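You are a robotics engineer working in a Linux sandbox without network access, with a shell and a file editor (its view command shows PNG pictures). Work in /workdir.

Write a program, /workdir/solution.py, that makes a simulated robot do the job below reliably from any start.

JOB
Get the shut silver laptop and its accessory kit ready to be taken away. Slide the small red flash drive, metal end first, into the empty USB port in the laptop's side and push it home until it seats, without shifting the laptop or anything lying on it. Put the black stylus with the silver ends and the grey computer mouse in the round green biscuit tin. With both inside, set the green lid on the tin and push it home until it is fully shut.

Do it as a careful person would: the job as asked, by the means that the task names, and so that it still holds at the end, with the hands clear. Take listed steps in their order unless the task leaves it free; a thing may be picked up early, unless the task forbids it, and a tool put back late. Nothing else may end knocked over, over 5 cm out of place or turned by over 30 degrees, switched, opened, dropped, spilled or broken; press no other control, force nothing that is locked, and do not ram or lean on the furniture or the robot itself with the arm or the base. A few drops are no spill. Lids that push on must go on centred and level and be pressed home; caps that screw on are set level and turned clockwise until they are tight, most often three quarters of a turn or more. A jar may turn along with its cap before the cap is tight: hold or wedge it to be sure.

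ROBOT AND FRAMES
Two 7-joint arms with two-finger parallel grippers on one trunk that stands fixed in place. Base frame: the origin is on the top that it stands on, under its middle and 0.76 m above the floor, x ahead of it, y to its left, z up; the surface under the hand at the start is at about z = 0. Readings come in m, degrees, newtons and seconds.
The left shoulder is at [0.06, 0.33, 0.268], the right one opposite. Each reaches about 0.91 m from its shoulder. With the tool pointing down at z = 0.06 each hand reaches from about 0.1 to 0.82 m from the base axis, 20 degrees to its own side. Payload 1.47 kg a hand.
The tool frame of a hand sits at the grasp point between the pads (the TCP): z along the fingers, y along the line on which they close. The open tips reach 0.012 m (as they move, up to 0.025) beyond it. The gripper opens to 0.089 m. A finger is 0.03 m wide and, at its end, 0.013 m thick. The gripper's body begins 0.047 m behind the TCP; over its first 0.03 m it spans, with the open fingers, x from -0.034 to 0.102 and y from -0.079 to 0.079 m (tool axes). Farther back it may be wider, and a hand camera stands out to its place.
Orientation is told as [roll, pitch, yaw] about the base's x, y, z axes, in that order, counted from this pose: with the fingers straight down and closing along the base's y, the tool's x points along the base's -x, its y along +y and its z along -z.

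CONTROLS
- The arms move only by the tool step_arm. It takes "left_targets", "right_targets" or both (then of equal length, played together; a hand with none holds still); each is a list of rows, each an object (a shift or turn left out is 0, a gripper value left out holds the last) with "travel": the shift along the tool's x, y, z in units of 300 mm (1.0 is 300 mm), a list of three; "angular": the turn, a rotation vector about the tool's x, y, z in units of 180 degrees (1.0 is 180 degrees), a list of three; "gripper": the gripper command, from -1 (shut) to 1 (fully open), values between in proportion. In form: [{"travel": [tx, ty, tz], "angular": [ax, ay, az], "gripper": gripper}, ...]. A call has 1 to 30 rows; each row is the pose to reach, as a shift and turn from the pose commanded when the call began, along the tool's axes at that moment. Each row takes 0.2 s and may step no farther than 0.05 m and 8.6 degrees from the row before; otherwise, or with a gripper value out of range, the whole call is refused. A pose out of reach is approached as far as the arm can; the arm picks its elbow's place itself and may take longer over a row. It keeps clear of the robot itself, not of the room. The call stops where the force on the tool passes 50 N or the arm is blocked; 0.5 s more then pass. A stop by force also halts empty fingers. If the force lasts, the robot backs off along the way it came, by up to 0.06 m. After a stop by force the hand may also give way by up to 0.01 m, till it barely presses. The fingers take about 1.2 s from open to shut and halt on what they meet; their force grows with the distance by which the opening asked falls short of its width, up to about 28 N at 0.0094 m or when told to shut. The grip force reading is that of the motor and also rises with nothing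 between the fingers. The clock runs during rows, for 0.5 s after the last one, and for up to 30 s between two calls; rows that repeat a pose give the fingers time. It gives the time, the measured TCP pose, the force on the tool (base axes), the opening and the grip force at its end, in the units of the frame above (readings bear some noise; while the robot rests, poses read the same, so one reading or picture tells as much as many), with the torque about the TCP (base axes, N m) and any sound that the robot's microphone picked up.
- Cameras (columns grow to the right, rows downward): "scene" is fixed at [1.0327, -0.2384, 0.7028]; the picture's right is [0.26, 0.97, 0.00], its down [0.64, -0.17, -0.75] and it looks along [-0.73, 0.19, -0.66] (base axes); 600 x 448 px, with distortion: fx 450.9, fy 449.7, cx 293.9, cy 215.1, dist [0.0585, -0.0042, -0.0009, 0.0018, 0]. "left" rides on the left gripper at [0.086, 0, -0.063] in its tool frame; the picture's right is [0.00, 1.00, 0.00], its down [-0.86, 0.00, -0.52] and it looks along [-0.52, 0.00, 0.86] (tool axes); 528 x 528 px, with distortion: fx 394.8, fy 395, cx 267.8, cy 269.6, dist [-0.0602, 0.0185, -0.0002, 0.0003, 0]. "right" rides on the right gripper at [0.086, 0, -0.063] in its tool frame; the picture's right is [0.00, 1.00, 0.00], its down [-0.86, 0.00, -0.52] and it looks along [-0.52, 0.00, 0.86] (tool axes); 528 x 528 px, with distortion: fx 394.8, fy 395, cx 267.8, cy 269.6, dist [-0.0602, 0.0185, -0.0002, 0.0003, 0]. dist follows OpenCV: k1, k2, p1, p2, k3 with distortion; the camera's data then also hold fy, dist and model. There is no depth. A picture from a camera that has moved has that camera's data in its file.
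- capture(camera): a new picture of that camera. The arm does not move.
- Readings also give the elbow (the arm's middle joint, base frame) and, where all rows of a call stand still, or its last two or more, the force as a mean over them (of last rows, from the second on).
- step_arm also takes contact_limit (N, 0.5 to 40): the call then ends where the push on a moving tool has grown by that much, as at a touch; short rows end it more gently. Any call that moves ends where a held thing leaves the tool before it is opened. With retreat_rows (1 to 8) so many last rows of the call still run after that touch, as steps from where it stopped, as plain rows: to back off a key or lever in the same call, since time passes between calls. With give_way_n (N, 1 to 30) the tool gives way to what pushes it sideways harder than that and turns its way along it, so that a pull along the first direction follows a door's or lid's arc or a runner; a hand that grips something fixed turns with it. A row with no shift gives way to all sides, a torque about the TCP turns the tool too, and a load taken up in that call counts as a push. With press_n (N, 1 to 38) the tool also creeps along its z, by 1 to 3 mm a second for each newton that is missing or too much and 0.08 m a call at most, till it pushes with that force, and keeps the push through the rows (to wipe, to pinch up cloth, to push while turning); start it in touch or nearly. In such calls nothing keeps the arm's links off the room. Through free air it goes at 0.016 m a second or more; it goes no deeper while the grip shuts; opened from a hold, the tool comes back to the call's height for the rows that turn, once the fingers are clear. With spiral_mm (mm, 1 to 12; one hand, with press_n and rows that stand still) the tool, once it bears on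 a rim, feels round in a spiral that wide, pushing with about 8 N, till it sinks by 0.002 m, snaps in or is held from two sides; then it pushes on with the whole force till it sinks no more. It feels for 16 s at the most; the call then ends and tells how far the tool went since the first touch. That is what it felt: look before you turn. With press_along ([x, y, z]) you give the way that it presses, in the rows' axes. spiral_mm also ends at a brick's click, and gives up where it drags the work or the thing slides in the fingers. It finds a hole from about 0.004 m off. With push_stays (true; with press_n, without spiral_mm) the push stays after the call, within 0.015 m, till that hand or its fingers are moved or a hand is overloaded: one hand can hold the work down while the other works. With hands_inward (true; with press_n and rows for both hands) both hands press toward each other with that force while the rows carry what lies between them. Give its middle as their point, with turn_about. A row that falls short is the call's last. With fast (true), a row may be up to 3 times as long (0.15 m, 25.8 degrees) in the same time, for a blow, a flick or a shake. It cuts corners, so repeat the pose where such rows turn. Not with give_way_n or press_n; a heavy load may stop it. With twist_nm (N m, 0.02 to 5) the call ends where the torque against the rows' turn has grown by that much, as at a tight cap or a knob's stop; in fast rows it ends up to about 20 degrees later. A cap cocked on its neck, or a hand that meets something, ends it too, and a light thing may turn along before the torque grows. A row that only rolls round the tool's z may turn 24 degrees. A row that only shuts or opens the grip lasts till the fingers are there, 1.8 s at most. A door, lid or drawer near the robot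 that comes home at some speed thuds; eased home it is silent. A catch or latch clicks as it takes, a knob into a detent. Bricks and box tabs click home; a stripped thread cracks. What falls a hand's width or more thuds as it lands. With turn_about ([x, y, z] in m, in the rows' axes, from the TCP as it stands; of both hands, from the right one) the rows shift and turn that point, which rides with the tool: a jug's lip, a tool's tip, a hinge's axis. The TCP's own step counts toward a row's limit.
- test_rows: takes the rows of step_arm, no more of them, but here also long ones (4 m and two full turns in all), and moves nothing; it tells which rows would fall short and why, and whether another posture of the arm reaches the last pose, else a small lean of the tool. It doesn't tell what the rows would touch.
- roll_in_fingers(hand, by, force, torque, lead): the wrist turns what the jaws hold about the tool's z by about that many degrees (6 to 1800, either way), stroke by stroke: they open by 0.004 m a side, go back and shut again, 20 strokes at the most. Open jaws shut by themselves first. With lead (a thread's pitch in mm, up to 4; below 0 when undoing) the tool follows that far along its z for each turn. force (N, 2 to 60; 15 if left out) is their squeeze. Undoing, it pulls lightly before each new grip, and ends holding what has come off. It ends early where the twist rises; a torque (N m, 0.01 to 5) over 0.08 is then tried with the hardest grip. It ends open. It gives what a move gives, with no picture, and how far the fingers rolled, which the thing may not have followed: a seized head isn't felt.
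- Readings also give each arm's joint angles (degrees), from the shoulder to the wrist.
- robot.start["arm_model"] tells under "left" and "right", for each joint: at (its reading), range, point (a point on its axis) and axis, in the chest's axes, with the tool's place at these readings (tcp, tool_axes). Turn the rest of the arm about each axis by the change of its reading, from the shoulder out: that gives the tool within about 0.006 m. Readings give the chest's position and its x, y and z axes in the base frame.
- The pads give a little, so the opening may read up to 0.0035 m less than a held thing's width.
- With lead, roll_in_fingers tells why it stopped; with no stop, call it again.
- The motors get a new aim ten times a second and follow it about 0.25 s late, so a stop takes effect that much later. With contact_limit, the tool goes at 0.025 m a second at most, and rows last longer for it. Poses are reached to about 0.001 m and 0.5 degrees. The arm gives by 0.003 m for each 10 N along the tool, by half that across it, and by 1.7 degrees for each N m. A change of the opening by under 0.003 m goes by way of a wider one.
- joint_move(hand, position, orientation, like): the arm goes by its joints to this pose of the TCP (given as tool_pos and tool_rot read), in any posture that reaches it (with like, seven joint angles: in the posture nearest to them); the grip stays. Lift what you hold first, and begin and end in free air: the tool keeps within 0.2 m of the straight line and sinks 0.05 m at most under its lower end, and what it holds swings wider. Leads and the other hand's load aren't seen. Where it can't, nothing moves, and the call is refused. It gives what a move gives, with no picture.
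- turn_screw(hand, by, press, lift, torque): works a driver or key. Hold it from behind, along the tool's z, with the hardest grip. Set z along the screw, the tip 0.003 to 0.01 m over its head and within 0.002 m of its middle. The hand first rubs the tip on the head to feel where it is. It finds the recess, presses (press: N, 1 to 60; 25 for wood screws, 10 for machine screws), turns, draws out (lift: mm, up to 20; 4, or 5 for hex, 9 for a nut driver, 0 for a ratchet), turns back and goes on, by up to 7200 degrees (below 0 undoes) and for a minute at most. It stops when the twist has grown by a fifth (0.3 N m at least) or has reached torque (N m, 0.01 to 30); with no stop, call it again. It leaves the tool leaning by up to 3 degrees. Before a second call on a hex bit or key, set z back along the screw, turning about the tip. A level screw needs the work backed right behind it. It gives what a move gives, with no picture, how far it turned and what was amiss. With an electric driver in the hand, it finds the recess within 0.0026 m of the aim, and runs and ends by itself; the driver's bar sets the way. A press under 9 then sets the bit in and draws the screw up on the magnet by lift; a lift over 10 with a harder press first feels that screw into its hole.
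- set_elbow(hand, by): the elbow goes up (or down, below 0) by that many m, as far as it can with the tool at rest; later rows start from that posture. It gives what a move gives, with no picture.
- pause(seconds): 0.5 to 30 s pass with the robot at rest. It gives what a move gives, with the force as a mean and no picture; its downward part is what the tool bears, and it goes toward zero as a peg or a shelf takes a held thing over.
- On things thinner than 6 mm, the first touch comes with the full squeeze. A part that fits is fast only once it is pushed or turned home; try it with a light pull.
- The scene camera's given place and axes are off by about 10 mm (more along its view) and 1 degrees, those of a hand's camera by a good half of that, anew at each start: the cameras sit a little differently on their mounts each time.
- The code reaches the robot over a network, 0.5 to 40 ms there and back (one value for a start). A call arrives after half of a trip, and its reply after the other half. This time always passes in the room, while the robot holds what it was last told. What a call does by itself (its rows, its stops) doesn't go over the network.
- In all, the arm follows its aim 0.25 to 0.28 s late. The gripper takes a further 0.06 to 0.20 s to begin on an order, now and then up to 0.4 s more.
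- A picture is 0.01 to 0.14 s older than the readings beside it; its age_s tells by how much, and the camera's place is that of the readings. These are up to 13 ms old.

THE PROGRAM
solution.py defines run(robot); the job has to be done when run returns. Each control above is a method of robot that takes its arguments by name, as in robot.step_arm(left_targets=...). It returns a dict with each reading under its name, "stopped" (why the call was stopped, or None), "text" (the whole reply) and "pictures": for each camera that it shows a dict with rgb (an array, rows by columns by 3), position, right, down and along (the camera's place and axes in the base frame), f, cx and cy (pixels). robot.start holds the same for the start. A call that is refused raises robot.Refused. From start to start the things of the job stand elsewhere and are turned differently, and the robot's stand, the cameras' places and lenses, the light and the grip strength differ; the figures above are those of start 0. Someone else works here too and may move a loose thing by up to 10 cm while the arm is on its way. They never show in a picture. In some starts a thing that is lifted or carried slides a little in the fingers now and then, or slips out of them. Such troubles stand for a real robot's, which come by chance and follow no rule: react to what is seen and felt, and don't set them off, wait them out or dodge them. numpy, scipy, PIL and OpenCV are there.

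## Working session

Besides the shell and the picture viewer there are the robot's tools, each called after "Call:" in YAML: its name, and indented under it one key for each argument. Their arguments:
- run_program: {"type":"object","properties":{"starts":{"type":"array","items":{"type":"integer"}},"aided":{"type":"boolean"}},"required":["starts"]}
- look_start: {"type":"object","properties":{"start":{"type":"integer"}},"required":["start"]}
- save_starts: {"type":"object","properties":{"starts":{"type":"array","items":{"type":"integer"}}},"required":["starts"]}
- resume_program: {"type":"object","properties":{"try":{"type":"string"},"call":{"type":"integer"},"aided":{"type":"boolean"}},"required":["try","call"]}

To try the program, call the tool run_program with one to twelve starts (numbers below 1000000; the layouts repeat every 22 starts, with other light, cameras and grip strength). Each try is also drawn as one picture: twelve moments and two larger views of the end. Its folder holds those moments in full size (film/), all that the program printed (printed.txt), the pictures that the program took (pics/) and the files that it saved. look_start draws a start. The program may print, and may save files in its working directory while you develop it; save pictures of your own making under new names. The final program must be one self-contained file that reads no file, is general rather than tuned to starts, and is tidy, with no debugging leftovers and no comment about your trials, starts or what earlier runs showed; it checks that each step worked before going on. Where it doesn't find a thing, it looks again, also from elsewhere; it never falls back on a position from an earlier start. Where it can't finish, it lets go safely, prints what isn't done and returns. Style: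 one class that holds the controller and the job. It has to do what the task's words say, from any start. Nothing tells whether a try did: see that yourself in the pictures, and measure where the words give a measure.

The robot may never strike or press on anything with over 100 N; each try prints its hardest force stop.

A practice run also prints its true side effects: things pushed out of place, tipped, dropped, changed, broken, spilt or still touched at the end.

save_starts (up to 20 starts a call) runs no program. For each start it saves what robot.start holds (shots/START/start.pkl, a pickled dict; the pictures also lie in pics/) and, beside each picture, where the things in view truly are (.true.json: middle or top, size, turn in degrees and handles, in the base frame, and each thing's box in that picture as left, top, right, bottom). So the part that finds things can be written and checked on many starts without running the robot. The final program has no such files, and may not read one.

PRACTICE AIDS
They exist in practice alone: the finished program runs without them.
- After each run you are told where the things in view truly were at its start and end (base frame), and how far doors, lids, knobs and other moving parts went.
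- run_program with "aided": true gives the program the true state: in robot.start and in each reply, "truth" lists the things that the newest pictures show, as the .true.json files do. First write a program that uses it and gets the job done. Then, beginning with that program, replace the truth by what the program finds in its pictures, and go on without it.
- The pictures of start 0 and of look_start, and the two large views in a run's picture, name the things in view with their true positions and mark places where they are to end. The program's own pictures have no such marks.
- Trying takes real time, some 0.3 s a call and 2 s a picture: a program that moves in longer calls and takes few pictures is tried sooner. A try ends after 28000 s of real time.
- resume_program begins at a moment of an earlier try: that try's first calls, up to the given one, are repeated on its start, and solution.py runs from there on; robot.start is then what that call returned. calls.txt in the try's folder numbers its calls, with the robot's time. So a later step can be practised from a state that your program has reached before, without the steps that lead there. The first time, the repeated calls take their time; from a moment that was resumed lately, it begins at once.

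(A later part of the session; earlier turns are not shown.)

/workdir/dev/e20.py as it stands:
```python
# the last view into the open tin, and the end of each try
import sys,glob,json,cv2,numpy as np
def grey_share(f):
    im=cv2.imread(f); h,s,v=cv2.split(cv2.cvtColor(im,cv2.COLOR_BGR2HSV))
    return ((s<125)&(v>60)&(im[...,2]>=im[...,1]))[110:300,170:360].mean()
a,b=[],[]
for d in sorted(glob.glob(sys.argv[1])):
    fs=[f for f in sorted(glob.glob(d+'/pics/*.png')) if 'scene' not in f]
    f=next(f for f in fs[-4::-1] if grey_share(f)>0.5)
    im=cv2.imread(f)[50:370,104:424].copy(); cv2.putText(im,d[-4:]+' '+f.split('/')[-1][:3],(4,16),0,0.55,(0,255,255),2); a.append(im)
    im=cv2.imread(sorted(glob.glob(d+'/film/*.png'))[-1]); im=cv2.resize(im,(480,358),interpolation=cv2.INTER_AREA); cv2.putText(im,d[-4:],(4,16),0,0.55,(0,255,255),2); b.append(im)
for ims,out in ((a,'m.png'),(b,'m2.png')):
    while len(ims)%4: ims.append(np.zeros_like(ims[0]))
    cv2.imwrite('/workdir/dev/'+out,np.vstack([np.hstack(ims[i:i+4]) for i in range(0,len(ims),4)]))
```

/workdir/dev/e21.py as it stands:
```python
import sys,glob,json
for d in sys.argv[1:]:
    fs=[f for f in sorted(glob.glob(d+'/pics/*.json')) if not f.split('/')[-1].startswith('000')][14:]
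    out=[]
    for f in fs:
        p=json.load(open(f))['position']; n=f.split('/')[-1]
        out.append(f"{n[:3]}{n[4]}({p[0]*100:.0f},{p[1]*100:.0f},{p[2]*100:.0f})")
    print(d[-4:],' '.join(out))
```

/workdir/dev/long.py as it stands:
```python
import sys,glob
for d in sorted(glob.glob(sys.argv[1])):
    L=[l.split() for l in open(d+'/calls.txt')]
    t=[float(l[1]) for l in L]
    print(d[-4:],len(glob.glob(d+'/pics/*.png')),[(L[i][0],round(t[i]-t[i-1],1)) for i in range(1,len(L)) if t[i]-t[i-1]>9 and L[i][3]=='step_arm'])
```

Call:
run_program:
  starts: [1430,1431,1432,1433,1434,1435,1436,1437,1438,1439,1440]

```text
start 1430: the program ran to its end; ended at 333 s after 215 calls; force stops 0; side effects: none; picture: runs/088_start1430/film.png
truly, at the start (base frame, m): stylus middle [0.601, -0.249, 0.005], turned -160.0 degrees; tin top [0.293, -0.083, 0.004], turned -11.0 degrees; computer mouse middle [0.079, -0.16, 0.019], turned 124.0 degrees; biscuit tin middle [0.293, -0.083, 0.043], turned -11.0 degrees; kitchen scale tare button middle [0.503, 0.035, 0.06], slid to -0.0 (shut 0.0, open 0.002); kitchen scale middle [0.589, 0.09, 0.053], turned -90.0 degrees; laptop lid middle [0.548, 0.05, 0.014], turned to -0.0 degrees (shut 0.0, open 105.0); notebook middle [0.59, 0.09, 0.037], turned 0.0 degrees; laptop middle [0.55, 0.05, 0.007], turned -85.0 degrees; notebook middle [0.59, 0.09, 0.025], turned 0.0 degrees; flash drive middle [0.486, -0.22, 0.004], turned -90.0 degrees; lid middle [0.28, 0.21, 0.017], turned -90.0 degrees; memory card middle [0.342, -0.415, 0.001], turned -20.0 degrees; mug middle [0.48, -0.51, 0.053], turned 115.0 degrees; stylus stand middle [0.575, -0.41, 0.025], turned -90.0 degrees; memory card middle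 [0.625, -0.102, 0.009], turned 5.0 degrees
truly, at the end (base frame, m): biscuit tin middle [0.293, -0.084, 0.043], turned -11.0 degrees; memory card middle [0.625, -0.102, 0.009], turned 5.0 degrees; flash drive middle [0.653, -0.118, 0.009], turned 5.0 degrees; kitchen scale tare button middle [0.503, 0.035, 0.06], slid to -0.0 (shut 0.0, open 0.002); folded glasses middle [0.228, 0.77, 0.021], turned -86.0 degrees; kitchen scale middle [0.589, 0.09, 0.053], turned -90.0 degrees; laptop lid middle [0.548, 0.05, 0.014], turned to -0.0 degrees (shut 0.0, open 105.0); notebook middle [0.59, 0.09, 0.037], turned 0.0 degrees; laptop middle [0.55, 0.05, 0.007], turned -85.0 degrees; notebook middle [0.59, 0.09, 0.025], turned 0.0 degrees; pencil middle [0.669, -0.444, 0.089], turned -9.0 degrees; pen middle [0.719, -0.428, 0.075], turned -132.0 degrees; marker pen middle [0.697, -0.433, 0.072], turned 37.0 degrees; lid middle [0.293, -0.084, 0.088], turned -90.0 degrees; power bank middle [0.315, 0.67, 0.012], turned -90.0 degrees; stylus stand middle [0.575, -0.41, 0.025], turned -90.0 degrees
truly, parts that move: kitchen scale tare button slides from 0 (shut) to 2 (open) mm: -0 at the start, -0 to -0 on the way, -0 at the end; laptop lid turns from 0 (shut) to 105 (open) degrees: -0 at the start, -0 to -0 on the way, -0 at the end
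The drive is plugged in, and the tin is shut with the stylus and the mouse inside.

start 1431: the program ran to its end; ended at 318 s after 191 calls; force stops 0; side effects: none; picture: runs/088_start1431/film.png
truly, at the start (base frame, m): stylus middle [0.42, -0.522, 0.005], turned -180.0 degrees; computer mouse middle [0.165, -0.528, 0.019], turned -109.0 degrees; biscuit tin middle [0.191, -0.124, 0.043], turned -168.0 degrees; mug middle [0.48, -0.61, 0.053], turned 115.0 degrees; memory card middle [0.342, -0.515, 0.001], turned -20.0 degrees; coaster middle [0.487, -0.626, 0.003], turned -90.0 degrees; stylus stand middle [0.575, -0.51, 0.025], turned -90.0 degrees; stylus middle [0.262, -0.61, 0.005], turned -82.0 degrees; pencil middle [0.669, -0.544, 0.089], turned -9.0 degrees; flash drive middle [0.486, -0.32, 0.004], turned -90.0 degrees; pen middle [0.683, -0.572, 0.075], turned 49.0 degrees; teaspoon middle [0.5, -0.705, 0.007], turned -6.0 degrees; marker pen middle [0.697, -0.533, 0.072], turned 37.0 degrees; charging cord middle [0.373, 0.434, 0.002]; pen middle [0.709, -0.576, 0.075], turned 111.0 degrees; pen middle [0.719, -0.528, 0.075], turned -132.0 degrees
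truly, at the end (base frame, m): biscuit tin middle [0.191, -0.124, 0.043], turned -168.0 degrees; memory card middle [0.625, -0.202, 0.009], turned 5.0 degrees; flash drive middle [0.654, -0.218, 0.009], turned 5.0 degrees; kitchen scale tare button middle [0.503, -0.065, 0.06], slid to -0.0 (shut 0.0, open 0.002); kitchen scale middle [0.589, -0.01, 0.053], turned -90.0 degrees; laptop lid middle [0.548, -0.05, 0.014], turned to -0.0 degrees (shut 0.0, open 105.0); notebook middle [0.59, -0.01, 0.037], turned 0.0 degrees; folded glasses middle [0.228, 0.67, 0.021], turned -86.0 degrees; laptop middle [0.55, -0.05, 0.007], turned -85.0 degrees; notebook middle [0.59, -0.01, 0.025], turned 0.0 degrees; marker pen middle [0.697, -0.533, 0.072], turned 37.0 degrees; stylus stand middle [0.575, -0.51, 0.025], turned -90.0 degrees; pen pot middle [0.7, -0.55, 0.049], turned -70.0 degrees; power bank middle [0.315, 0.57, 0.012], turned -90.0 degrees
truly, parts that move: kitchen scale tare button slides from 0 (shut) to 2 (open) mm: -0 at the start, -0 to -0 on the way, -0 at the end; laptop lid turns from 0 (shut) to 105 (open) degrees: -0 at the start, -0 to -0 on the way, -0 at the end
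The drive is plugged in, and the tin is shut with the stylus and the mouse inside.

start 1432: the program ran to its end; ended at 436 s after 287 calls; force stops 0; side effects: none; picture: runs/088_start1432/film.png
truly, at the start (base frame, m): stylus middle [0.438, -0.164, 0.005], turned 97.0 degrees; tin top [0.281, 0.082, 0.004], turned -87.0 degrees; computer mouse middle [0.087, -0.175, 0.019], turned 151.0 degrees; biscuit tin middle [0.281, 0.082, 0.043], turned -87.0 degrees; mug middle [0.48, -0.31, 0.053], turned 115.0 degrees; memory card middle [0.342, -0.215, 0.001], turned -20.0 degrees; flash drive middle [0.486, -0.02, 0.004], turned -90.0 degrees; stylus stand middle [0.575, -0.21, 0.025], turned -90.0 degrees; kitchen scale tare button middle [0.503, 0.235, 0.06], slid to -0.0 (shut 0.0, open 0.002); pencil middle [0.669, -0.244, 0.089], turned -9.0 degrees; coaster middle [0.487, -0.326, 0.003], turned -90.0 degrees; pen middle [0.683, -0.272, 0.075], turned 49.0 degrees; marker pen middle [0.697, -0.233, 0.072], turned 37.0 degrees; pen middle [0.719, -0.228, 0.075], turned -132.0 degrees; pen middle [0.709, -0.276, 0.075], turned 111.0 degrees; pencil middle [0.732, -0.255, 0.089], turned 170.0 degrees
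truly, at the end (base frame, m): biscuit tin middle [0.281, 0.08, 0.043], turned -87.0 degrees; memory card middle [0.625, 0.098, 0.009], turned 5.0 degrees; flash drive middle [0.654, 0.082, 0.009], turned 5.0 degrees; kitchen scale tare button middle [0.503, 0.235, 0.06], slid to -0.0 (shut 0.0, open 0.002); kitchen scale middle [0.589, 0.29, 0.053], turned -90.0 degrees; notebook middle [0.59, 0.29, 0.037], turned 0.0 degrees; laptop lid middle [0.548, 0.25, 0.014], turned to -0.0 degrees (shut 0.0, open 105.0); laptop middle [0.55, 0.25, 0.007], turned -85.0 degrees; notebook middle [0.59, 0.29, 0.025], turned 0.0 degrees; lid middle [0.281, 0.08, 0.088], turned -86.0 degrees; pencil middle [0.669, -0.244, 0.089], turned -9.0 degrees; pen middle [0.719, -0.228, 0.075], turned -132.0 degrees; marker pen middle [0.697, -0.233, 0.072], turned 37.0 degrees; stylus stand middle [0.575, -0.21, 0.025], turned -90.0 degrees; pencil middle [0.732, -0.255, 0.089], turned 170.0 degrees; pen middle [0.683, -0.272, 0.075], turned 49.0 degrees
truly, parts that move: kitchen scale tare button slides from 0 (shut) to 2 (open) mm: -0 at the start, -0 to -0 on the way, -0 at the end; laptop lid turns from 0 (shut) to 105 (open) degrees: -0 at the start, -0 to -0 on the way, -0 at the end; kitchen timer dial turns from 0 (shut) to 355 (open) degrees: 0 at the start, 0 to 0 on the way, 0 at the end
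The drive is plugged in, and the tin is shut with the stylus and the mouse inside.

start 1433: the program ran to its end; ended at 405 s after 288 calls; force stops 0; side effects: none; picture: runs/088_start1433/film.png
truly, at the start (base frame, m): stylus middle [0.544, 0.03, 0.005], turned 7.0 degrees; computer mouse middle [0.154, -0.195, 0.019], turned 127.0 degrees; biscuit tin middle [0.238, -0.015, 0.043], turned -93.0 degrees; mug middle [0.48, -0.31, 0.053], turned 115.0 degrees; memory card middle [0.342, -0.215, 0.001], turned -20.0 degrees; kitchen scale tare button middle [0.503, 0.235, 0.06], slid to -0.0 (shut 0.0, open 0.002); stylus stand middle [0.575, -0.21, 0.025], turned -90.0 degrees; pencil middle [0.669, -0.244, 0.089], turned -9.0 degrees; flash drive middle [0.486, -0.02, 0.004], turned -90.0 degrees; coaster middle [0.487, -0.326, 0.003], turned -90.0 degrees; pen middle [0.683, -0.272, 0.075], turned 49.0 degrees; marker pen middle [0.697, -0.233, 0.072], turned 37.0 degrees; kitchen scale middle [0.589, 0.29, 0.053], turned -90.0 degrees; pen middle [0.719, -0.228, 0.075], turned -132.0 degrees; stylus middle [0.262, -0.31, 0.005], turned -82.0 degrees; laptop lid middle [0.548, 0.25, 0.014], turned to -0.0 degrees (shut 0.0, open 105.0)
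truly, at the end (base frame, m): biscuit tin middle [0.239, -0.016, 0.043], turned -93.0 degrees; memory card middle [0.625, 0.098, 0.009], turned 5.0 degrees; flash drive middle [0.654, 0.082, 0.009], turned 5.0 degrees; kitchen scale tare button middle [0.503, 0.235, 0.06], slid to -0.0 (shut 0.0, open 0.002); kitchen scale middle [0.589, 0.29, 0.053], turned -90.0 degrees; notebook middle [0.59, 0.29, 0.037], turned 0.0 degrees; laptop lid middle [0.548, 0.25, 0.014], turned to -0.0 degrees (shut 0.0, open 105.0); laptop middle [0.55, 0.25, 0.007], turned -85.0 degrees; notebook middle [0.59, 0.29, 0.025], turned 0.0 degrees; stylus stand middle [0.575, -0.21, 0.025], turned -90.0 degrees; pen pot middle [0.7, -0.25, 0.049], turned -70.0 degrees; lid middle [0.239, -0.016, 0.088], turned -92.0 degrees
truly, parts that move: kitchen scale tare button slides from 0 (shut) to 2 (open) mm: -0 at the start, -0 to -0 on the way, -0 at the end; laptop lid turns from 0 (shut) to 105 (open) degrees: -0 at the start, -0 to -0 on the way, -0 at the end; kitchen timer dial turns from 0 (shut) to 355 (open) degrees: 0 at the start, 0 to 0 on the way, 0 at the end
The drive is plugged in, and the tin is shut with the stylus and the mouse inside.

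start 1434: the program ran to its end; ended at 442 s after 283 calls; force stops 0; side effects: none; picture: runs/088_start1434/film.png
truly, at the start (base frame, m): stylus middle [0.343, 0.005, 0.005], turned -88.0 degrees; tin top [0.208, -0.008, 0.004], turned 83.0 degrees; computer mouse middle [0.455, -0.281, 0.019], turned -98.0 degrees; biscuit tin middle [0.208, -0.008, 0.043], turned 83.0 degrees; kitchen scale tare button middle [0.503, 0.135, 0.06], slid to -0.0 (shut 0.0, open 0.002); kitchen scale middle [0.589, 0.19, 0.053], turned -90.0 degrees; notebook middle [0.59, 0.19, 0.037], turned 0.0 degrees; memory card middle [0.342, -0.315, 0.001], turned -20.0 degrees; laptop lid middle [0.548, 0.15, 0.014], turned to -0.0 degrees (shut 0.0, open 105.0); notebook middle [0.59, 0.19, 0.025], turned 0.0 degrees; flash drive middle [0.486, -0.12, 0.004], turned -90.0 degrees; laptop middle [0.55, 0.15, 0.007], turned -85.0 degrees; mug middle [0.48, -0.41, 0.053], turned 115.0 degrees; lid middle [0.28, 0.31, 0.017], turned -90.0 degrees; stylus stand middle [0.575, -0.31, 0.025], turned -90.0 degrees; pencil middle [0.669, -0.344, 0.089], turned -9.0 degrees
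truly, at the end (base frame, m): biscuit tin middle [0.208, -0.007, 0.043], turned 83.0 degrees; memory card middle [0.625, -0.002, 0.009], turned 5.0 degrees; flash drive middle [0.654, -0.018, 0.009], turned 5.0 degrees; kitchen scale tare button middle [0.503, 0.135, 0.06], slid to -0.0 (shut 0.0, open 0.002); kitchen scale middle [0.589, 0.19, 0.053], turned -90.0 degrees; laptop lid middle [0.548, 0.15, 0.014], turned to -0.0 degrees (shut 0.0, open 105.0); notebook middle [0.59, 0.19, 0.037], turned 0.0 degrees; laptop middle [0.55, 0.15, 0.007], turned -85.0 degrees; notebook middle [0.59, 0.19, 0.025], turned 0.0 degrees; pencil middle [0.669, -0.344, 0.089], turned -9.0 degrees; marker pen middle [0.697, -0.333, 0.072], turned 37.0 degrees; power bank middle [0.315, 0.77, 0.012], turned -90.0 degrees; stylus stand middle [0.575, -0.31, 0.025], turned -90.0 degrees; pen pot middle [0.7, -0.35, 0.049], turned -70.0 degrees; charging cord middle [0.373, 0.634, 0.002]
truly, parts that move: kitchen scale tare button slides from 0 (shut) to 2 (open) mm: -0 at the start, -0 to -0 on the way, -0 at the end; laptop lid turns from 0 (shut) to 105 (open) degrees: -0 at the start, -0 to -0 on the way, -0 at the end; kitchen timer dial turns from 0 (shut) to 355 (open) degrees: 0 at the start, 0 to 0 on the way, 0 at the end
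The drive is plugged in, and the tin is shut with the stylus and the mouse inside.

start 1435: the program ran to its end; ended at 307 s after 191 calls; force stops 0; side effects: none; picture: runs/088_start1435/film.png
truly, at the start (base frame, m): stylus middle [0.162, -0.213, 0.005], turned -109.0 degrees; tin top [0.298, 0.012, 0.004], turned 174.0 degrees; computer mouse middle [0.373, -0.189, 0.019], turned -67.0 degrees; biscuit tin middle [0.298, 0.012, 0.043], turned 174.0 degrees; kitchen scale tare button middle [0.503, 0.135, 0.06], slid to -0.0 (shut 0.0, open 0.002); memory card middle [0.342, -0.315, 0.001], turned -20.0 degrees; mug middle [0.48, -0.41, 0.053], turned 115.0 degrees; flash drive middle [0.486, -0.12, 0.004], turned -90.0 degrees; kitchen scale middle [0.589, 0.19, 0.053], turned -90.0 degrees; laptop lid middle [0.548, 0.15, 0.014], turned to -0.0 degrees (shut 0.0, open 105.0); stylus stand middle [0.575, -0.31, 0.025], turned -90.0 degrees; pencil middle [0.669, -0.344, 0.089], turned -9.0 degrees; notebook middle [0.59, 0.19, 0.037], turned 0.0 degrees; laptop middle [0.55, 0.15, 0.007], turned -85.0 degrees; notebook middle [0.59, 0.19, 0.025], turned 0.0 degrees; lid middle [0.28, 0.31, 0.017], turned -90.0 degrees
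truly, at the end (base frame, m): biscuit tin middle [0.299, 0.013, 0.043], turned 174.0 degrees; memory card middle [0.625, -0.002, 0.009], turned 5.0 degrees; flash drive middle [0.654, -0.018, 0.009], turned 5.0 degrees; kitchen scale tare button middle [0.503, 0.135, 0.06], slid to -0.0 (shut 0.0, open 0.002); kitchen scale middle [0.589, 0.19, 0.053], turned -90.0 degrees; laptop lid middle [0.548, 0.15, 0.014], turned to -0.0 degrees (shut 0.0, open 105.0); notebook middle [0.59, 0.19, 0.037], turned 0.0 degrees; laptop middle [0.55, 0.15, 0.007], turned -85.0 degrees; notebook middle [0.59, 0.19, 0.025], turned 0.0 degrees; pencil middle [0.669, -0.344, 0.089], turned -9.0 degrees; marker pen middle [0.697, -0.333, 0.072], turned 37.0 degrees; lid middle [0.299, 0.013, 0.087], turned -90.0 degrees; stylus stand middle [0.575, -0.31, 0.025], turned -90.0 degrees; pen middle [0.683, -0.372, 0.075], turned 49.0 degrees; pen pot middle [0.7, -0.35, 0.049], turned -70.0 degrees; charging cord middle [0.373, 0.634, 0.002]
truly, parts that move: kitchen scale tare button slides from 0 (shut) to 2 (open) mm: -0 at the start, -0 to -0 on the way, -0 at the end; laptop lid turns from 0 (shut) to 105 (open) degrees: -0 at the start, -0 to -0 on the way, -0 at the end; kitchen timer dial turns from 0 (shut) to 355 (open) degrees: 0 at the start, 0 to 0 on the way, 0 at the end
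The drive is plugged in, and the tin is shut with the stylus and the mouse inside.

start 1436: the program ran to its end; ended at 516 s after 357 calls; force stops 0; side effects: none; picture: runs/088_start1436/film.png
truly, at the start (base frame, m): stylus middle [0.576, -0.01, 0.005], turned -29.0 degrees; tin top [0.278, 0.163, 0.004], turned -90.0 degrees; computer mouse middle [0.169, -0.222, 0.019], turned -21.0 degrees; biscuit tin middle [0.278, 0.163, 0.043], turned -90.0 degrees; kitchen scale tare button middle [0.503, 0.335, 0.06], slid to -0.0 (shut 0.0, open 0.002); flash drive middle [0.486, 0.08, 0.004], turned -90.0 degrees; kitchen scale middle [0.589, 0.39, 0.053], turned -90.0 degrees; pencil middle [0.669, -0.144, 0.089], turned -9.0 degrees; stylus stand middle [0.575, -0.11, 0.025], turned -90.0 degrees; mug middle [0.48, -0.21, 0.053], turned 115.0 degrees; notebook middle [0.59, 0.39, 0.037], turned 0.0 degrees; laptop lid middle [0.548, 0.35, 0.014], turned to -0.0 degrees (shut 0.0, open 105.0); memory card middle [0.342, -0.115, 0.001], turned -20.0 degrees; lid middle [0.28, 0.51, 0.017], turned -90.0 degrees; notebook middle [0.59, 0.39, 0.025], turned 0.0 degrees; pen middle [0.683, -0.172, 0.075], turned 49.0 degrees
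truly, at the end (base frame, m): biscuit tin middle [0.278, 0.163, 0.043], turned -90.0 degrees; memory card middle [0.625, 0.198, 0.009], turned 5.0 degrees; flash drive middle [0.654, 0.182, 0.009], turned 5.0 degrees; kitchen scale tare button middle [0.503, 0.335, 0.06], slid to -0.0 (shut 0.0, open 0.002); kitchen scale middle [0.589, 0.39, 0.053], turned -90.0 degrees; notebook middle [0.59, 0.39, 0.037], turned 0.0 degrees; laptop lid middle [0.548, 0.35, 0.014], turned to -0.0 degrees (shut 0.0, open 105.0); laptop middle [0.55, 0.35, 0.007], turned -85.0 degrees; notebook middle [0.59, 0.39, 0.025], turned 0.0 degrees; lid middle [0.278, 0.163, 0.088], turned -88.0 degrees; pencil middle [0.669, -0.144, 0.089], turned -9.0 degrees; marker pen middle [0.697, -0.133, 0.072], turned 37.0 degrees; stylus stand middle [0.575, -0.11, 0.025], turned -90.0 degrees; pen middle [0.683, -0.172, 0.075], turned 49.0 degrees; pen pot middle [0.7, -0.15, 0.049], turned -70.0 degrees
truly, parts that move: kitchen scale tare button slides from 0 (shut) to 2 (open) mm: -0 at the start, -0 to -0 on the way, -0 at the end; laptop lid turns from 0 (shut) to 105 (open) degrees: -0 at the start, -0 to -0 on the way, -0 at the end; kitchen timer dial turns from 0 (shut) to 355 (open) degrees: 0 at the start, 0 to 0 on the way, 0 at the end
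The drive is plugged in, and the tin is shut with the stylus and the mouse inside.

start 1437: the program ran to its end; ended at 358 s after 227 calls; force stops 0; side effects: none; picture: runs/088_start1437/film.png
truly, at the start (base frame, m): stylus middle [0.523, -0.151, 0.005], turned -39.0 degrees; tin top [0.24, 0.078, 0.004], turned 101.0 degrees; computer mouse middle [0.032, -0.205, 0.019], turned 70.0 degrees; biscuit tin middle [0.24, 0.078, 0.043], turned 101.0 degrees; kitchen scale tare button middle [0.453, 0.185, 0.06], slid to -0.0 (shut 0.0, open 0.002); flash drive middle [0.436, -0.07, 0.004], turned -90.0 degrees; memory card middle [0.292, -0.265, 0.001], turned -20.0 degrees; kitchen scale middle [0.539, 0.24, 0.053], turned -90.0 degrees; mug middle [0.43, -0.36, 0.053], turned 115.0 degrees; stylus stand middle [0.525, -0.26, 0.025], turned -90.0 degrees; laptop lid middle [0.498, 0.2, 0.014], turned to -0.0 degrees (shut 0.0, open 105.0); notebook middle [0.54, 0.24, 0.037], turned 0.0 degrees; pencil middle [0.619, -0.294, 0.089], turned -9.0 degrees; laptop middle [0.5, 0.2, 0.007], turned -85.0 degrees; notebook middle [0.54, 0.24, 0.025], turned 0.0 degrees; coaster middle [0.437, -0.376, 0.003], turned -90.0 degrees
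truly, at the end (base frame, m): biscuit tin middle [0.241, 0.077, 0.043], turned 101.0 degrees; memory card middle [0.575, 0.048, 0.009], turned 5.0 degrees; flash drive middle [0.604, 0.032, 0.009], turned 5.0 degrees; kitchen scale tare button middle [0.453, 0.185, 0.06], slid to -0.0 (shut 0.0, open 0.002); kitchen scale middle [0.539, 0.24, 0.053], turned -90.0 degrees; notebook middle [0.54, 0.24, 0.037], turned 0.0 degrees; laptop lid middle [0.498, 0.2, 0.014], turned to -0.0 degrees (shut 0.0, open 105.0); laptop middle [0.5, 0.2, 0.007], turned -85.0 degrees; notebook middle [0.54, 0.24, 0.025], turned 0.0 degrees; lid middle [0.241, 0.077, 0.088], turned -90.0 degrees; pencil middle [0.619, -0.294, 0.089], turned -9.0 degrees; pen middle [0.669, -0.278, 0.075], turned -132.0 degrees; marker pen middle [0.647, -0.283, 0.072], turned 37.0 degrees; stylus stand middle [0.525, -0.26, 0.025], turned -90.0 degrees; pencil middle [0.682, -0.305, 0.089], turned 170.0 degrees; pen middle [0.633, -0.322, 0.075], turned 49.0 degrees
truly, parts that move: kitchen scale tare button slides from 0 (shut) to 2 (open) mm: -0 at the start, -0 to -0 on the way, -0 at the end; laptop lid turns from 0 (shut) to 105 (open) degrees: -0 at the start, -0 to -0 on the way, -0 at the end; kitchen timer dial turns from 0 (shut) to 355 (open) degrees: 0 at the start, 0 to 0 on the way, 0 at the end
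The drive is plugged in, and the tin is shut with the stylus and the mouse inside.

start 1438: the program ran to its end; ended at 325 s after 203 calls; force stops 0; side effects: none; picture: runs/088_start1438/film.png
truly, at the start (base frame, m): stylus middle [0.64, -0.207, 0.005], turned 19.0 degrees; tin top [0.212, 0.019, 0.004], turned 166.0 degrees; computer mouse middle [0.198, -0.255, 0.019], turned -29.0 degrees; biscuit tin middle [0.212, 0.019, 0.043], turned 166.0 degrees; kitchen scale tare button middle [0.503, 0.085, 0.06], slid to -0.0 (shut 0.0, open 0.002); kitchen scale middle [0.589, 0.14, 0.053], turned -90.0 degrees; laptop lid middle [0.548, 0.1, 0.014], turned to -0.0 degrees (shut 0.0, open 105.0); lid middle [0.28, 0.26, 0.017], turned -90.0 degrees; notebook middle [0.59, 0.14, 0.037], turned 0.0 degrees; laptop middle [0.55, 0.1, 0.007], turned -85.0 degrees; notebook middle [0.59, 0.14, 0.025], turned 0.0 degrees; memory card middle [0.342, -0.365, 0.001], turned -20.0 degrees; flash drive middle [0.486, -0.17, 0.004], turned -90.0 degrees; mug middle [0.48, -0.46, 0.053], turned 115.0 degrees; stylus middle [0.262, -0.46, 0.005], turned -82.0 degrees; memory card middle [0.625, -0.052, 0.009], turned 5.0 degrees
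truly, at the end (base frame, m): biscuit tin middle [0.211, 0.019, 0.043], turned 166.0 degrees; memory card middle [0.625, -0.052, 0.009], turned 5.0 degrees; flash drive middle [0.654, -0.068, 0.009], turned 5.0 degrees; kitchen scale tare button middle [0.503, 0.085, 0.06], slid to -0.0 (shut 0.0, open 0.002); kitchen scale middle [0.589, 0.14, 0.053], turned -90.0 degrees; laptop lid middle [0.548, 0.1, 0.014], turned to -0.0 degrees (shut 0.0, open 105.0); notebook middle [0.59, 0.14, 0.037], turned 0.0 degrees; laptop middle [0.55, 0.1, 0.007], turned -85.0 degrees; notebook middle [0.59, 0.14, 0.025], turned 0.0 degrees; stylus stand middle [0.575, -0.36, 0.025], turned -90.0 degrees; pen pot middle [0.7, -0.4, 0.049], turned -70.0 degrees
truly, parts that move: kitchen scale tare button slides from 0 (shut) to 2 (open) mm: -0 at the start, -0 to -0 on the way, -0 at the end; laptop lid turns from 0 (shut) to 105 (open) degrees: -0 at the start, -0 to -0 on the way, -0 at the end; kitchen timer dial turns from 0 (shut) to 355 (open) degrees: 0 at the start, 0 to 0 on the way, 0 at the end
The drive is plugged in, and the tin is shut with the stylus and the mouse inside.

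start 1439: the program ran to its end; ended at 437 s after 286 calls; force stops 0; side effects: none; picture: runs/088_start1439/film.png
truly, at the start (base frame, m): stylus middle [0.576, -0.193, 0.005], turned -48.0 degrees; tin top [0.204, 0.061, 0.004], turned -114.0 degrees; computer mouse middle [0.073, -0.194, 0.019], turned 179.0 degrees; biscuit tin middle [0.204, 0.061, 0.043], turned -114.0 degrees; kitchen scale tare button middle [0.453, 0.135, 0.06], slid to -0.0 (shut 0.0, open 0.002); kitchen scale middle [0.539, 0.19, 0.053], turned -90.0 degrees; notebook middle [0.54, 0.19, 0.037], turned 0.0 degrees; laptop lid middle [0.498, 0.15, 0.014], turned to -0.0 degrees (shut 0.0, open 105.0); notebook middle [0.54, 0.19, 0.025], turned 0.0 degrees; laptop middle [0.5, 0.15, 0.007], turned -85.0 degrees; memory card middle [0.575, -0.002, 0.009], turned 5.0 degrees; pencil middle [0.619, -0.344, 0.089], turned -9.0 degrees; flash drive middle [0.436, -0.12, 0.004], turned -90.0 degrees; mug middle [0.43, -0.41, 0.053], turned 115.0 degrees; stylus stand middle [0.525, -0.31, 0.025], turned -90.0 degrees; memory card middle [0.292, -0.315, 0.001], turned -20.0 degrees
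truly, at the end (base frame, m): biscuit tin middle [0.205, 0.061, 0.043], turned -114.0 degrees; flash drive middle [0.603, -0.018, 0.009], turned 5.0 degrees; memory card middle [0.575, -0.002, 0.009], turned 5.0 degrees; kitchen scale tare button middle [0.453, 0.135, 0.06], slid to -0.0 (shut 0.0, open 0.002); kitchen scale middle [0.539, 0.19, 0.053], turned -90.0 degrees; laptop lid middle [0.498, 0.15, 0.014], turned to -0.0 degrees (shut 0.0, open 105.0); notebook middle [0.54, 0.19, 0.037], turned 0.0 degrees; laptop middle [0.5, 0.15, 0.007], turned -85.0 degrees; notebook middle [0.54, 0.19, 0.025], turned 0.0 degrees; pencil middle [0.619, -0.344, 0.089], turned -9.0 degrees; pen middle [0.669, -0.328, 0.075], turned -132.0 degrees; marker pen middle [0.647, -0.333, 0.072], turned 37.0 degrees; pencil middle [0.682, -0.355, 0.089], turned 170.0 degrees; stylus stand middle [0.525, -0.31, 0.025], turned -90.0 degrees; pen middle [0.633, -0.372, 0.075], turned 49.0 degrees; pen middle [0.659, -0.376, 0.075], turned 111.0 degrees
truly, parts that move: kitchen scale tare button slides from 0 (shut) to 2 (open) mm: -0 at the start, -0 to -0 on the way, -0 at the end; laptop lid turns from 0 (shut) to 105 (open) degrees: -0 at the start, -0 to -0 on the way, -0 at the end; kitchen timer dial turns from 0 (shut) to 355 (open) degrees: 0 at the start, 0 to 0 on the way, 0 at the end
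The drive is plugged in, and the tin is shut with the stylus and the mouse inside.

start 1440: the program ran to its end; ended at 438 s after 292 calls; force stops 0; side effects: none; picture: runs/088_start1440/film.png
truly, at the start (base frame, m): stylus middle [0.399, -0.213, 0.005], turned -11.0 degrees; tin top [0.18, -0.001, 0.004], turned -87.0 degrees; computer mouse middle [0.072, -0.189, 0.019], turned 112.0 degrees; biscuit tin middle [0.18, -0.001, 0.043], turned -87.0 degrees; kitchen scale tare button middle [0.503, 0.135, 0.06], slid to -0.0 (shut 0.0, open 0.002); kitchen scale middle [0.589, 0.19, 0.053], turned -90.0 degrees; laptop lid middle [0.548, 0.15, 0.014], turned to -0.0 degrees (shut 0.0, open 105.0); notebook middle [0.59, 0.19, 0.037], turned 0.0 degrees; memory card middle [0.342, -0.315, 0.001], turned -20.0 degrees; notebook middle [0.59, 0.19, 0.025], turned 0.0 degrees; laptop middle [0.55, 0.15, 0.007], turned -85.0 degrees; mug middle [0.48, -0.41, 0.053], turned 115.0 degrees; flash drive middle [0.486, -0.12, 0.004], turned -90.0 degrees; stylus stand middle [0.575, -0.31, 0.025], turned -90.0 degrees; coaster middle [0.487, -0.426, 0.003], turned -90.0 degrees; lid middle [0.28, 0.31, 0.017], turned -90.0 degrees
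truly, at the end (base frame, m): biscuit tin middle [0.18, -0.002, 0.043], turned -87.0 degrees; flash drive middle [0.654, -0.018, 0.009], turned 5.0 degrees; memory card middle [0.625, -0.002, 0.009], turned 5.0 degrees; kitchen scale tare button middle [0.503, 0.135, 0.06], slid to -0.0 (shut 0.0, open 0.002); kitchen scale middle [0.589, 0.19, 0.053], turned -90.0 degrees; folded glasses middle [0.228, 0.87, 0.021], turned -86.0 degrees; laptop lid middle [0.548, 0.15, 0.014], turned to -0.0 degrees (shut 0.0, open 105.0); notebook middle [0.59, 0.19, 0.037], turned 0.0 degrees; laptop middle [0.55, 0.15, 0.007], turned -85.0 degrees; notebook middle [0.59, 0.19, 0.025], turned 0.0 degrees; pencil middle [0.669, -0.344, 0.089], turned -9.0 degrees; pen middle [0.719, -0.328, 0.075], turned -132.0 degrees; marker pen middle [0.697, -0.333, 0.072], turned 37.0 degrees; pencil middle [0.732, -0.355, 0.089], turned 170.0 degrees; stylus stand middle [0.575, -0.31, 0.025], turned -90.0 degrees; pen middle [0.683, -0.372, 0.075], turned 49.0 degrees
truly, parts that move: kitchen scale tare button slides from 0 (shut) to 2 (open) mm: -0 at the start, -0 to -0 on the way, -0 at the end; laptop lid turns from 0 (shut) to 105 (open) degrees: -0 at the start, -0 to -0 on the way, -0 at the end; kitchen timer dial turns from 0 (shut) to 355 (open) degrees: 0 at the start, 0 to 0 on the way, 0 at the end
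The drive is plugged in, and the tin is shut with the stylus and the mouse inside.
```

```bash
cd /workdir; python3 dev/e20.py 'runs/088_*'; python3 dev/long.py 'runs/088_*'; for s in 1430 1432 1433 1434 1436 1437 1438 1439 1440; do python3 dev/e21.py runs/088_start$s; echo; done
```

```text
1430 43 []
1431 38 []
1432 61 []
1433 50 []
1434 63 []
1435 38 []
1436 67 []
1437 43 []
1438 38 []
1439 60 []
1440 61 []
1430 061r(58,-26,14) 066r(48,-22,39) 074r(38,-22,21) 079r(38,-22,9) 083r(38,-22,9) 092r(67,-25,9) 100r(66,-16,39) 108r(67,-25,21) 113r(67,-25,9) 116r(67,-25,9) 122r(67,-25,9) 131r(61,-24,39) 139r(66,-22,22) 144r(66,-23,11) 150r(36,-3,24) 161l(30,-9,39) 166l(8,-16,39) 173l(8,-16,39) 184l(3,-19,22) 188l(3,-19,10) 195l(23,-14,24) 205l(29,-9,39) 213r(28,22,39) 222l(36,17,21) 243l(30,-9,39) 248r(66,-12,39)

1432 059r(58,-6,14) 066l(49,-2,39) 074l(38,-2,21) 079l(38,-2,9) 083l(38,-2,9) 090l(67,-5,9) 098l(67,3,39) 106l(67,-5,21) 111l(67,-5,9) 114l(67,-5,9) 120l(67,-5,10) 130l(44,-17,39) 139r(43,-10,22) 144r(43,-10,11) 151r(25,15,24) 161r(29,9,39) 168l(9,-18,39) 174l(9,-18,39) 185l(7,-20,24) 190l(7,-20,12) 196l(31,1,25) 206r(28,9,39) 212l(28,41,39) 220l(35,46,21) 232r(39,-32,38) 235r(42,-13,40) 238r(66,-13,43) 241r(49,-24,34) 244r(44,-16,33) 248r(66,-41,45) 251r(46,-52,41) 256l(39,32,38) 259l(42,13,40) 263l(66,13,43) 266l(49,24,34) 269l(44,16,33) 272l(66,41,45) 275l(46,52,41) 280r(29,9,39) 284l(27,42,39) 291l(35,46,21) 314l(26,-32,39) 319r(29,9,39) 324l(66,8,39)

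1433 060r(57,-6,14) 066l(49,-2,39) 075l(38,-2,21) 080l(38,-2,9) 084l(38,-2,9) 091l(67,-5,9) 099l(66,3,39) 107l(67,-5,21) 112l(67,-5,9) 115l(67,-5,9) 121l(66,-5,9) 130l(55,2,39) 138l(61,4,22) 143l(61,3,11) 150l(30,-6,24) 160l(24,-1,39) 166l(15,-20,39) 172l(16,-20,39) 194r(11,-22,22) 198r(11,-22,11) 209l(23,-2,39) 215l(17,-18,39) 221l(15,-20,39) 227l(15,-20,39) 259r(12,-24,22) 263r(12,-24,11) 270r(18,3,24) 281l(23,-2,39) 284l(28,40,39) 292l(35,45,21) 318l(26,-31,39) 322l(24,-1,39) 325l(66,7,39)

1434 061r(58,-16,15) 068l(48,-12,39) 078r(38,-12,21) 083r(38,-12,9) 086r(38,-12,9) 095r(67,-15,10) 103r(66,-6,39) 111r(66,-15,21) 116r(67,-15,9) 119r(67,-15,9) 125r(67,-15,9) 135l(34,0,39) 139l(34,1,39) 147l(35,3,25) 151l(35,2,14) 161r(39,-32,38) 164r(42,-13,40) 167r(66,-13,43) 170r(50,-24,34) 174r(44,-15,33) 177r(66,-41,45) 180r(46,-52,41) 186l(39,32,38) 189l(42,13,40) 192l(66,13,43) 195l(49,24,34) 199l(44,16,33) 202l(66,41,45) 205l(46,52,41) 208l(21,-1,39) 212l(34,-0,39) 215l(34,1,39) 223l(35,2,25) 227l(35,2,13) 234l(16,-4,24) 243l(20,-1,39) 248r(46,-28,39) 251r(46,-29,39) 259r(51,-29,22) 263r(51,-29,11) 269r(27,5,24) 279l(20,-1,39) 287r(28,31,39) 296l(36,31,21) 317l(21,-1,39) 321r(66,-2,39)

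1436 061l(58,3,15) 067r(48,8,39) 077l(38,8,21) 082l(38,8,9) 086l(38,8,9) 093l(66,5,9) 101l(66,13,39) 109l(66,5,21) 114l(66,5,9) 117l(66,5,9) 123l(66,5,9) 133r(57,-1,39) 141l(63,-4,22) 145l(63,-5,11) 152l(32,10,24) 165r(28,17,39) 174l(17,-23,39) 180l(17,-23,39) 191l(16,-24,25) 195l(16,-24,13) 209r(28,17,39) 218l(21,-17,39) 224l(17,-24,39) 230l(17,-24,39) 251r(17,-25,25) 256r(17,-25,13) 262r(34,12,25) 275r(28,17,39) 282l(28,50,39) 289l(35,55,21) 301r(39,-32,38) 304r(42,-13,40) 307r(66,-13,43) 310r(50,-24,34) 314r(44,-15,33) 317r(66,-41,45) 320r(46,-52,41) 325l(39,32,38) 328l(42,13,40) 332l(66,13,43) 335l(50,24,34) 338l(44,16,33) 341l(66,41,45) 344l(46,52,41) 351r(28,17,39) 356l(27,51,39) 363l(35,55,21) 386l(26,-21,39) 393r(28,17,39) 398l(66,17,39)

1437 059r(52,-11,14) 066l(43,-7,39) 075l(33,-7,21) 080l(33,-7,9) 084l(33,-7,9) 091l(62,-10,9) 100r(61,-1,39) 109l(61,-10,21) 114l(61,-10,9) 117l(61,-10,9) 123l(61,-10,9) 133r(52,-15,39) 141r(57,-19,22) 146r(57,-19,10) 152r(32,7,24) 163r(24,8,39) 171l(3,-21,39) 177l(3,-21,39) 187r(6,-22,23) 192r(6,-21,11) 206r(16,10,24) 217r(24,8,39) 225l(23,36,39) 233l(33,36,19) 256r(23,8,39) 261l(61,2,39)

1438 061r(58,-22,15) 068l(48,-18,39) 078r(38,-17,21) 083r(38,-17,9) 086r(38,-17,9) 095r(66,-20,10) 106r(64,-21,39) 113r(70,-19,22) 118r(70,-19,11) 126r(21,10,24) 136r(21,2,39) 143l(20,-26,39) 150l(20,-26,39) 172r(18,-28,25) 177r(18,-28,13) 185r(24,10,25) 195r(21,2,39) 200r(28,27,39) 210l(35,22,21) 231r(21,2,39) 234r(66,-7,39)

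1439 061r(53,-17,14) 067l(43,-12,39) 077r(33,-12,21) 082r(33,-12,9) 086r(33,-12,9) 095r(62,-15,9) 103r(62,-6,39) 111r(62,-15,21) 116r(62,-15,9) 119r(62,-15,9) 124r(62,-15,9) 134r(58,-19,39) 142r(62,-25,22) 146r(62,-24,11) 153r(28,9,24) 165r(20,6,39) 171l(7,-20,39) 178l(7,-20,39) 188r(8,-8,19) 198l(39,32,38) 201l(42,13,40) 205l(66,13,43) 208l(49,24,34) 211l(44,16,33) 214l(66,41,45) 217l(46,52,41) 222r(39,-32,38) 225r(42,-13,40) 228r(66,-13,43) 231r(50,-24,34) 234r(45,-15,33) 238r(66,-41,45) 241r(46,-52,41) 245r(20,6,39) 252l(8,-20,39) 262l(16,-21,22) 267l(15,-21,11) 273l(14,1,25) 283r(20,6,39) 288r(23,31,39) 298l(33,31,19) 321r(20,6,39) 324r(61,-2,39)

1440 061r(58,-16,15) 067l(48,-12,39) 077r(38,-12,21) 082r(38,-12,9) 086r(38,-12,9) 095r(67,-15,10) 103r(66,-6,39) 111r(67,-15,21) 116r(67,-15,9) 119r(67,-15,9) 125r(67,-15,9) 136l(40,-22,39) 144r(47,-23,23) 148r(46,-23,11) 155r(25,3,24) 166l(18,-0,39) 171l(7,-19,39) 177l(7,-19,39) 193l(1,-20,22) 198l(1,-19,11) 206r(40,-32,38) 209r(42,-13,40) 212r(66,-13,43) 215r(49,-24,34) 219r(44,-16,33) 222r(66,-41,45) 225r(46,-52,41) 230l(39,32,38) 234l(42,13,40) 237l(66,13,43) 240l(49,24,34) 243l(44,16,33) 246l(66,41,45) 250l(46,52,41) 253l(18,-0,39) 258l(7,-19,39) 269l(9,-20,23) 273l(9,-20,10) 279l(10,-2,24) 289l(18,-0,39) 296r(28,31,39) 305l(37,31,21) 326l(18,-0,39) 330r(66,-2,39)
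```

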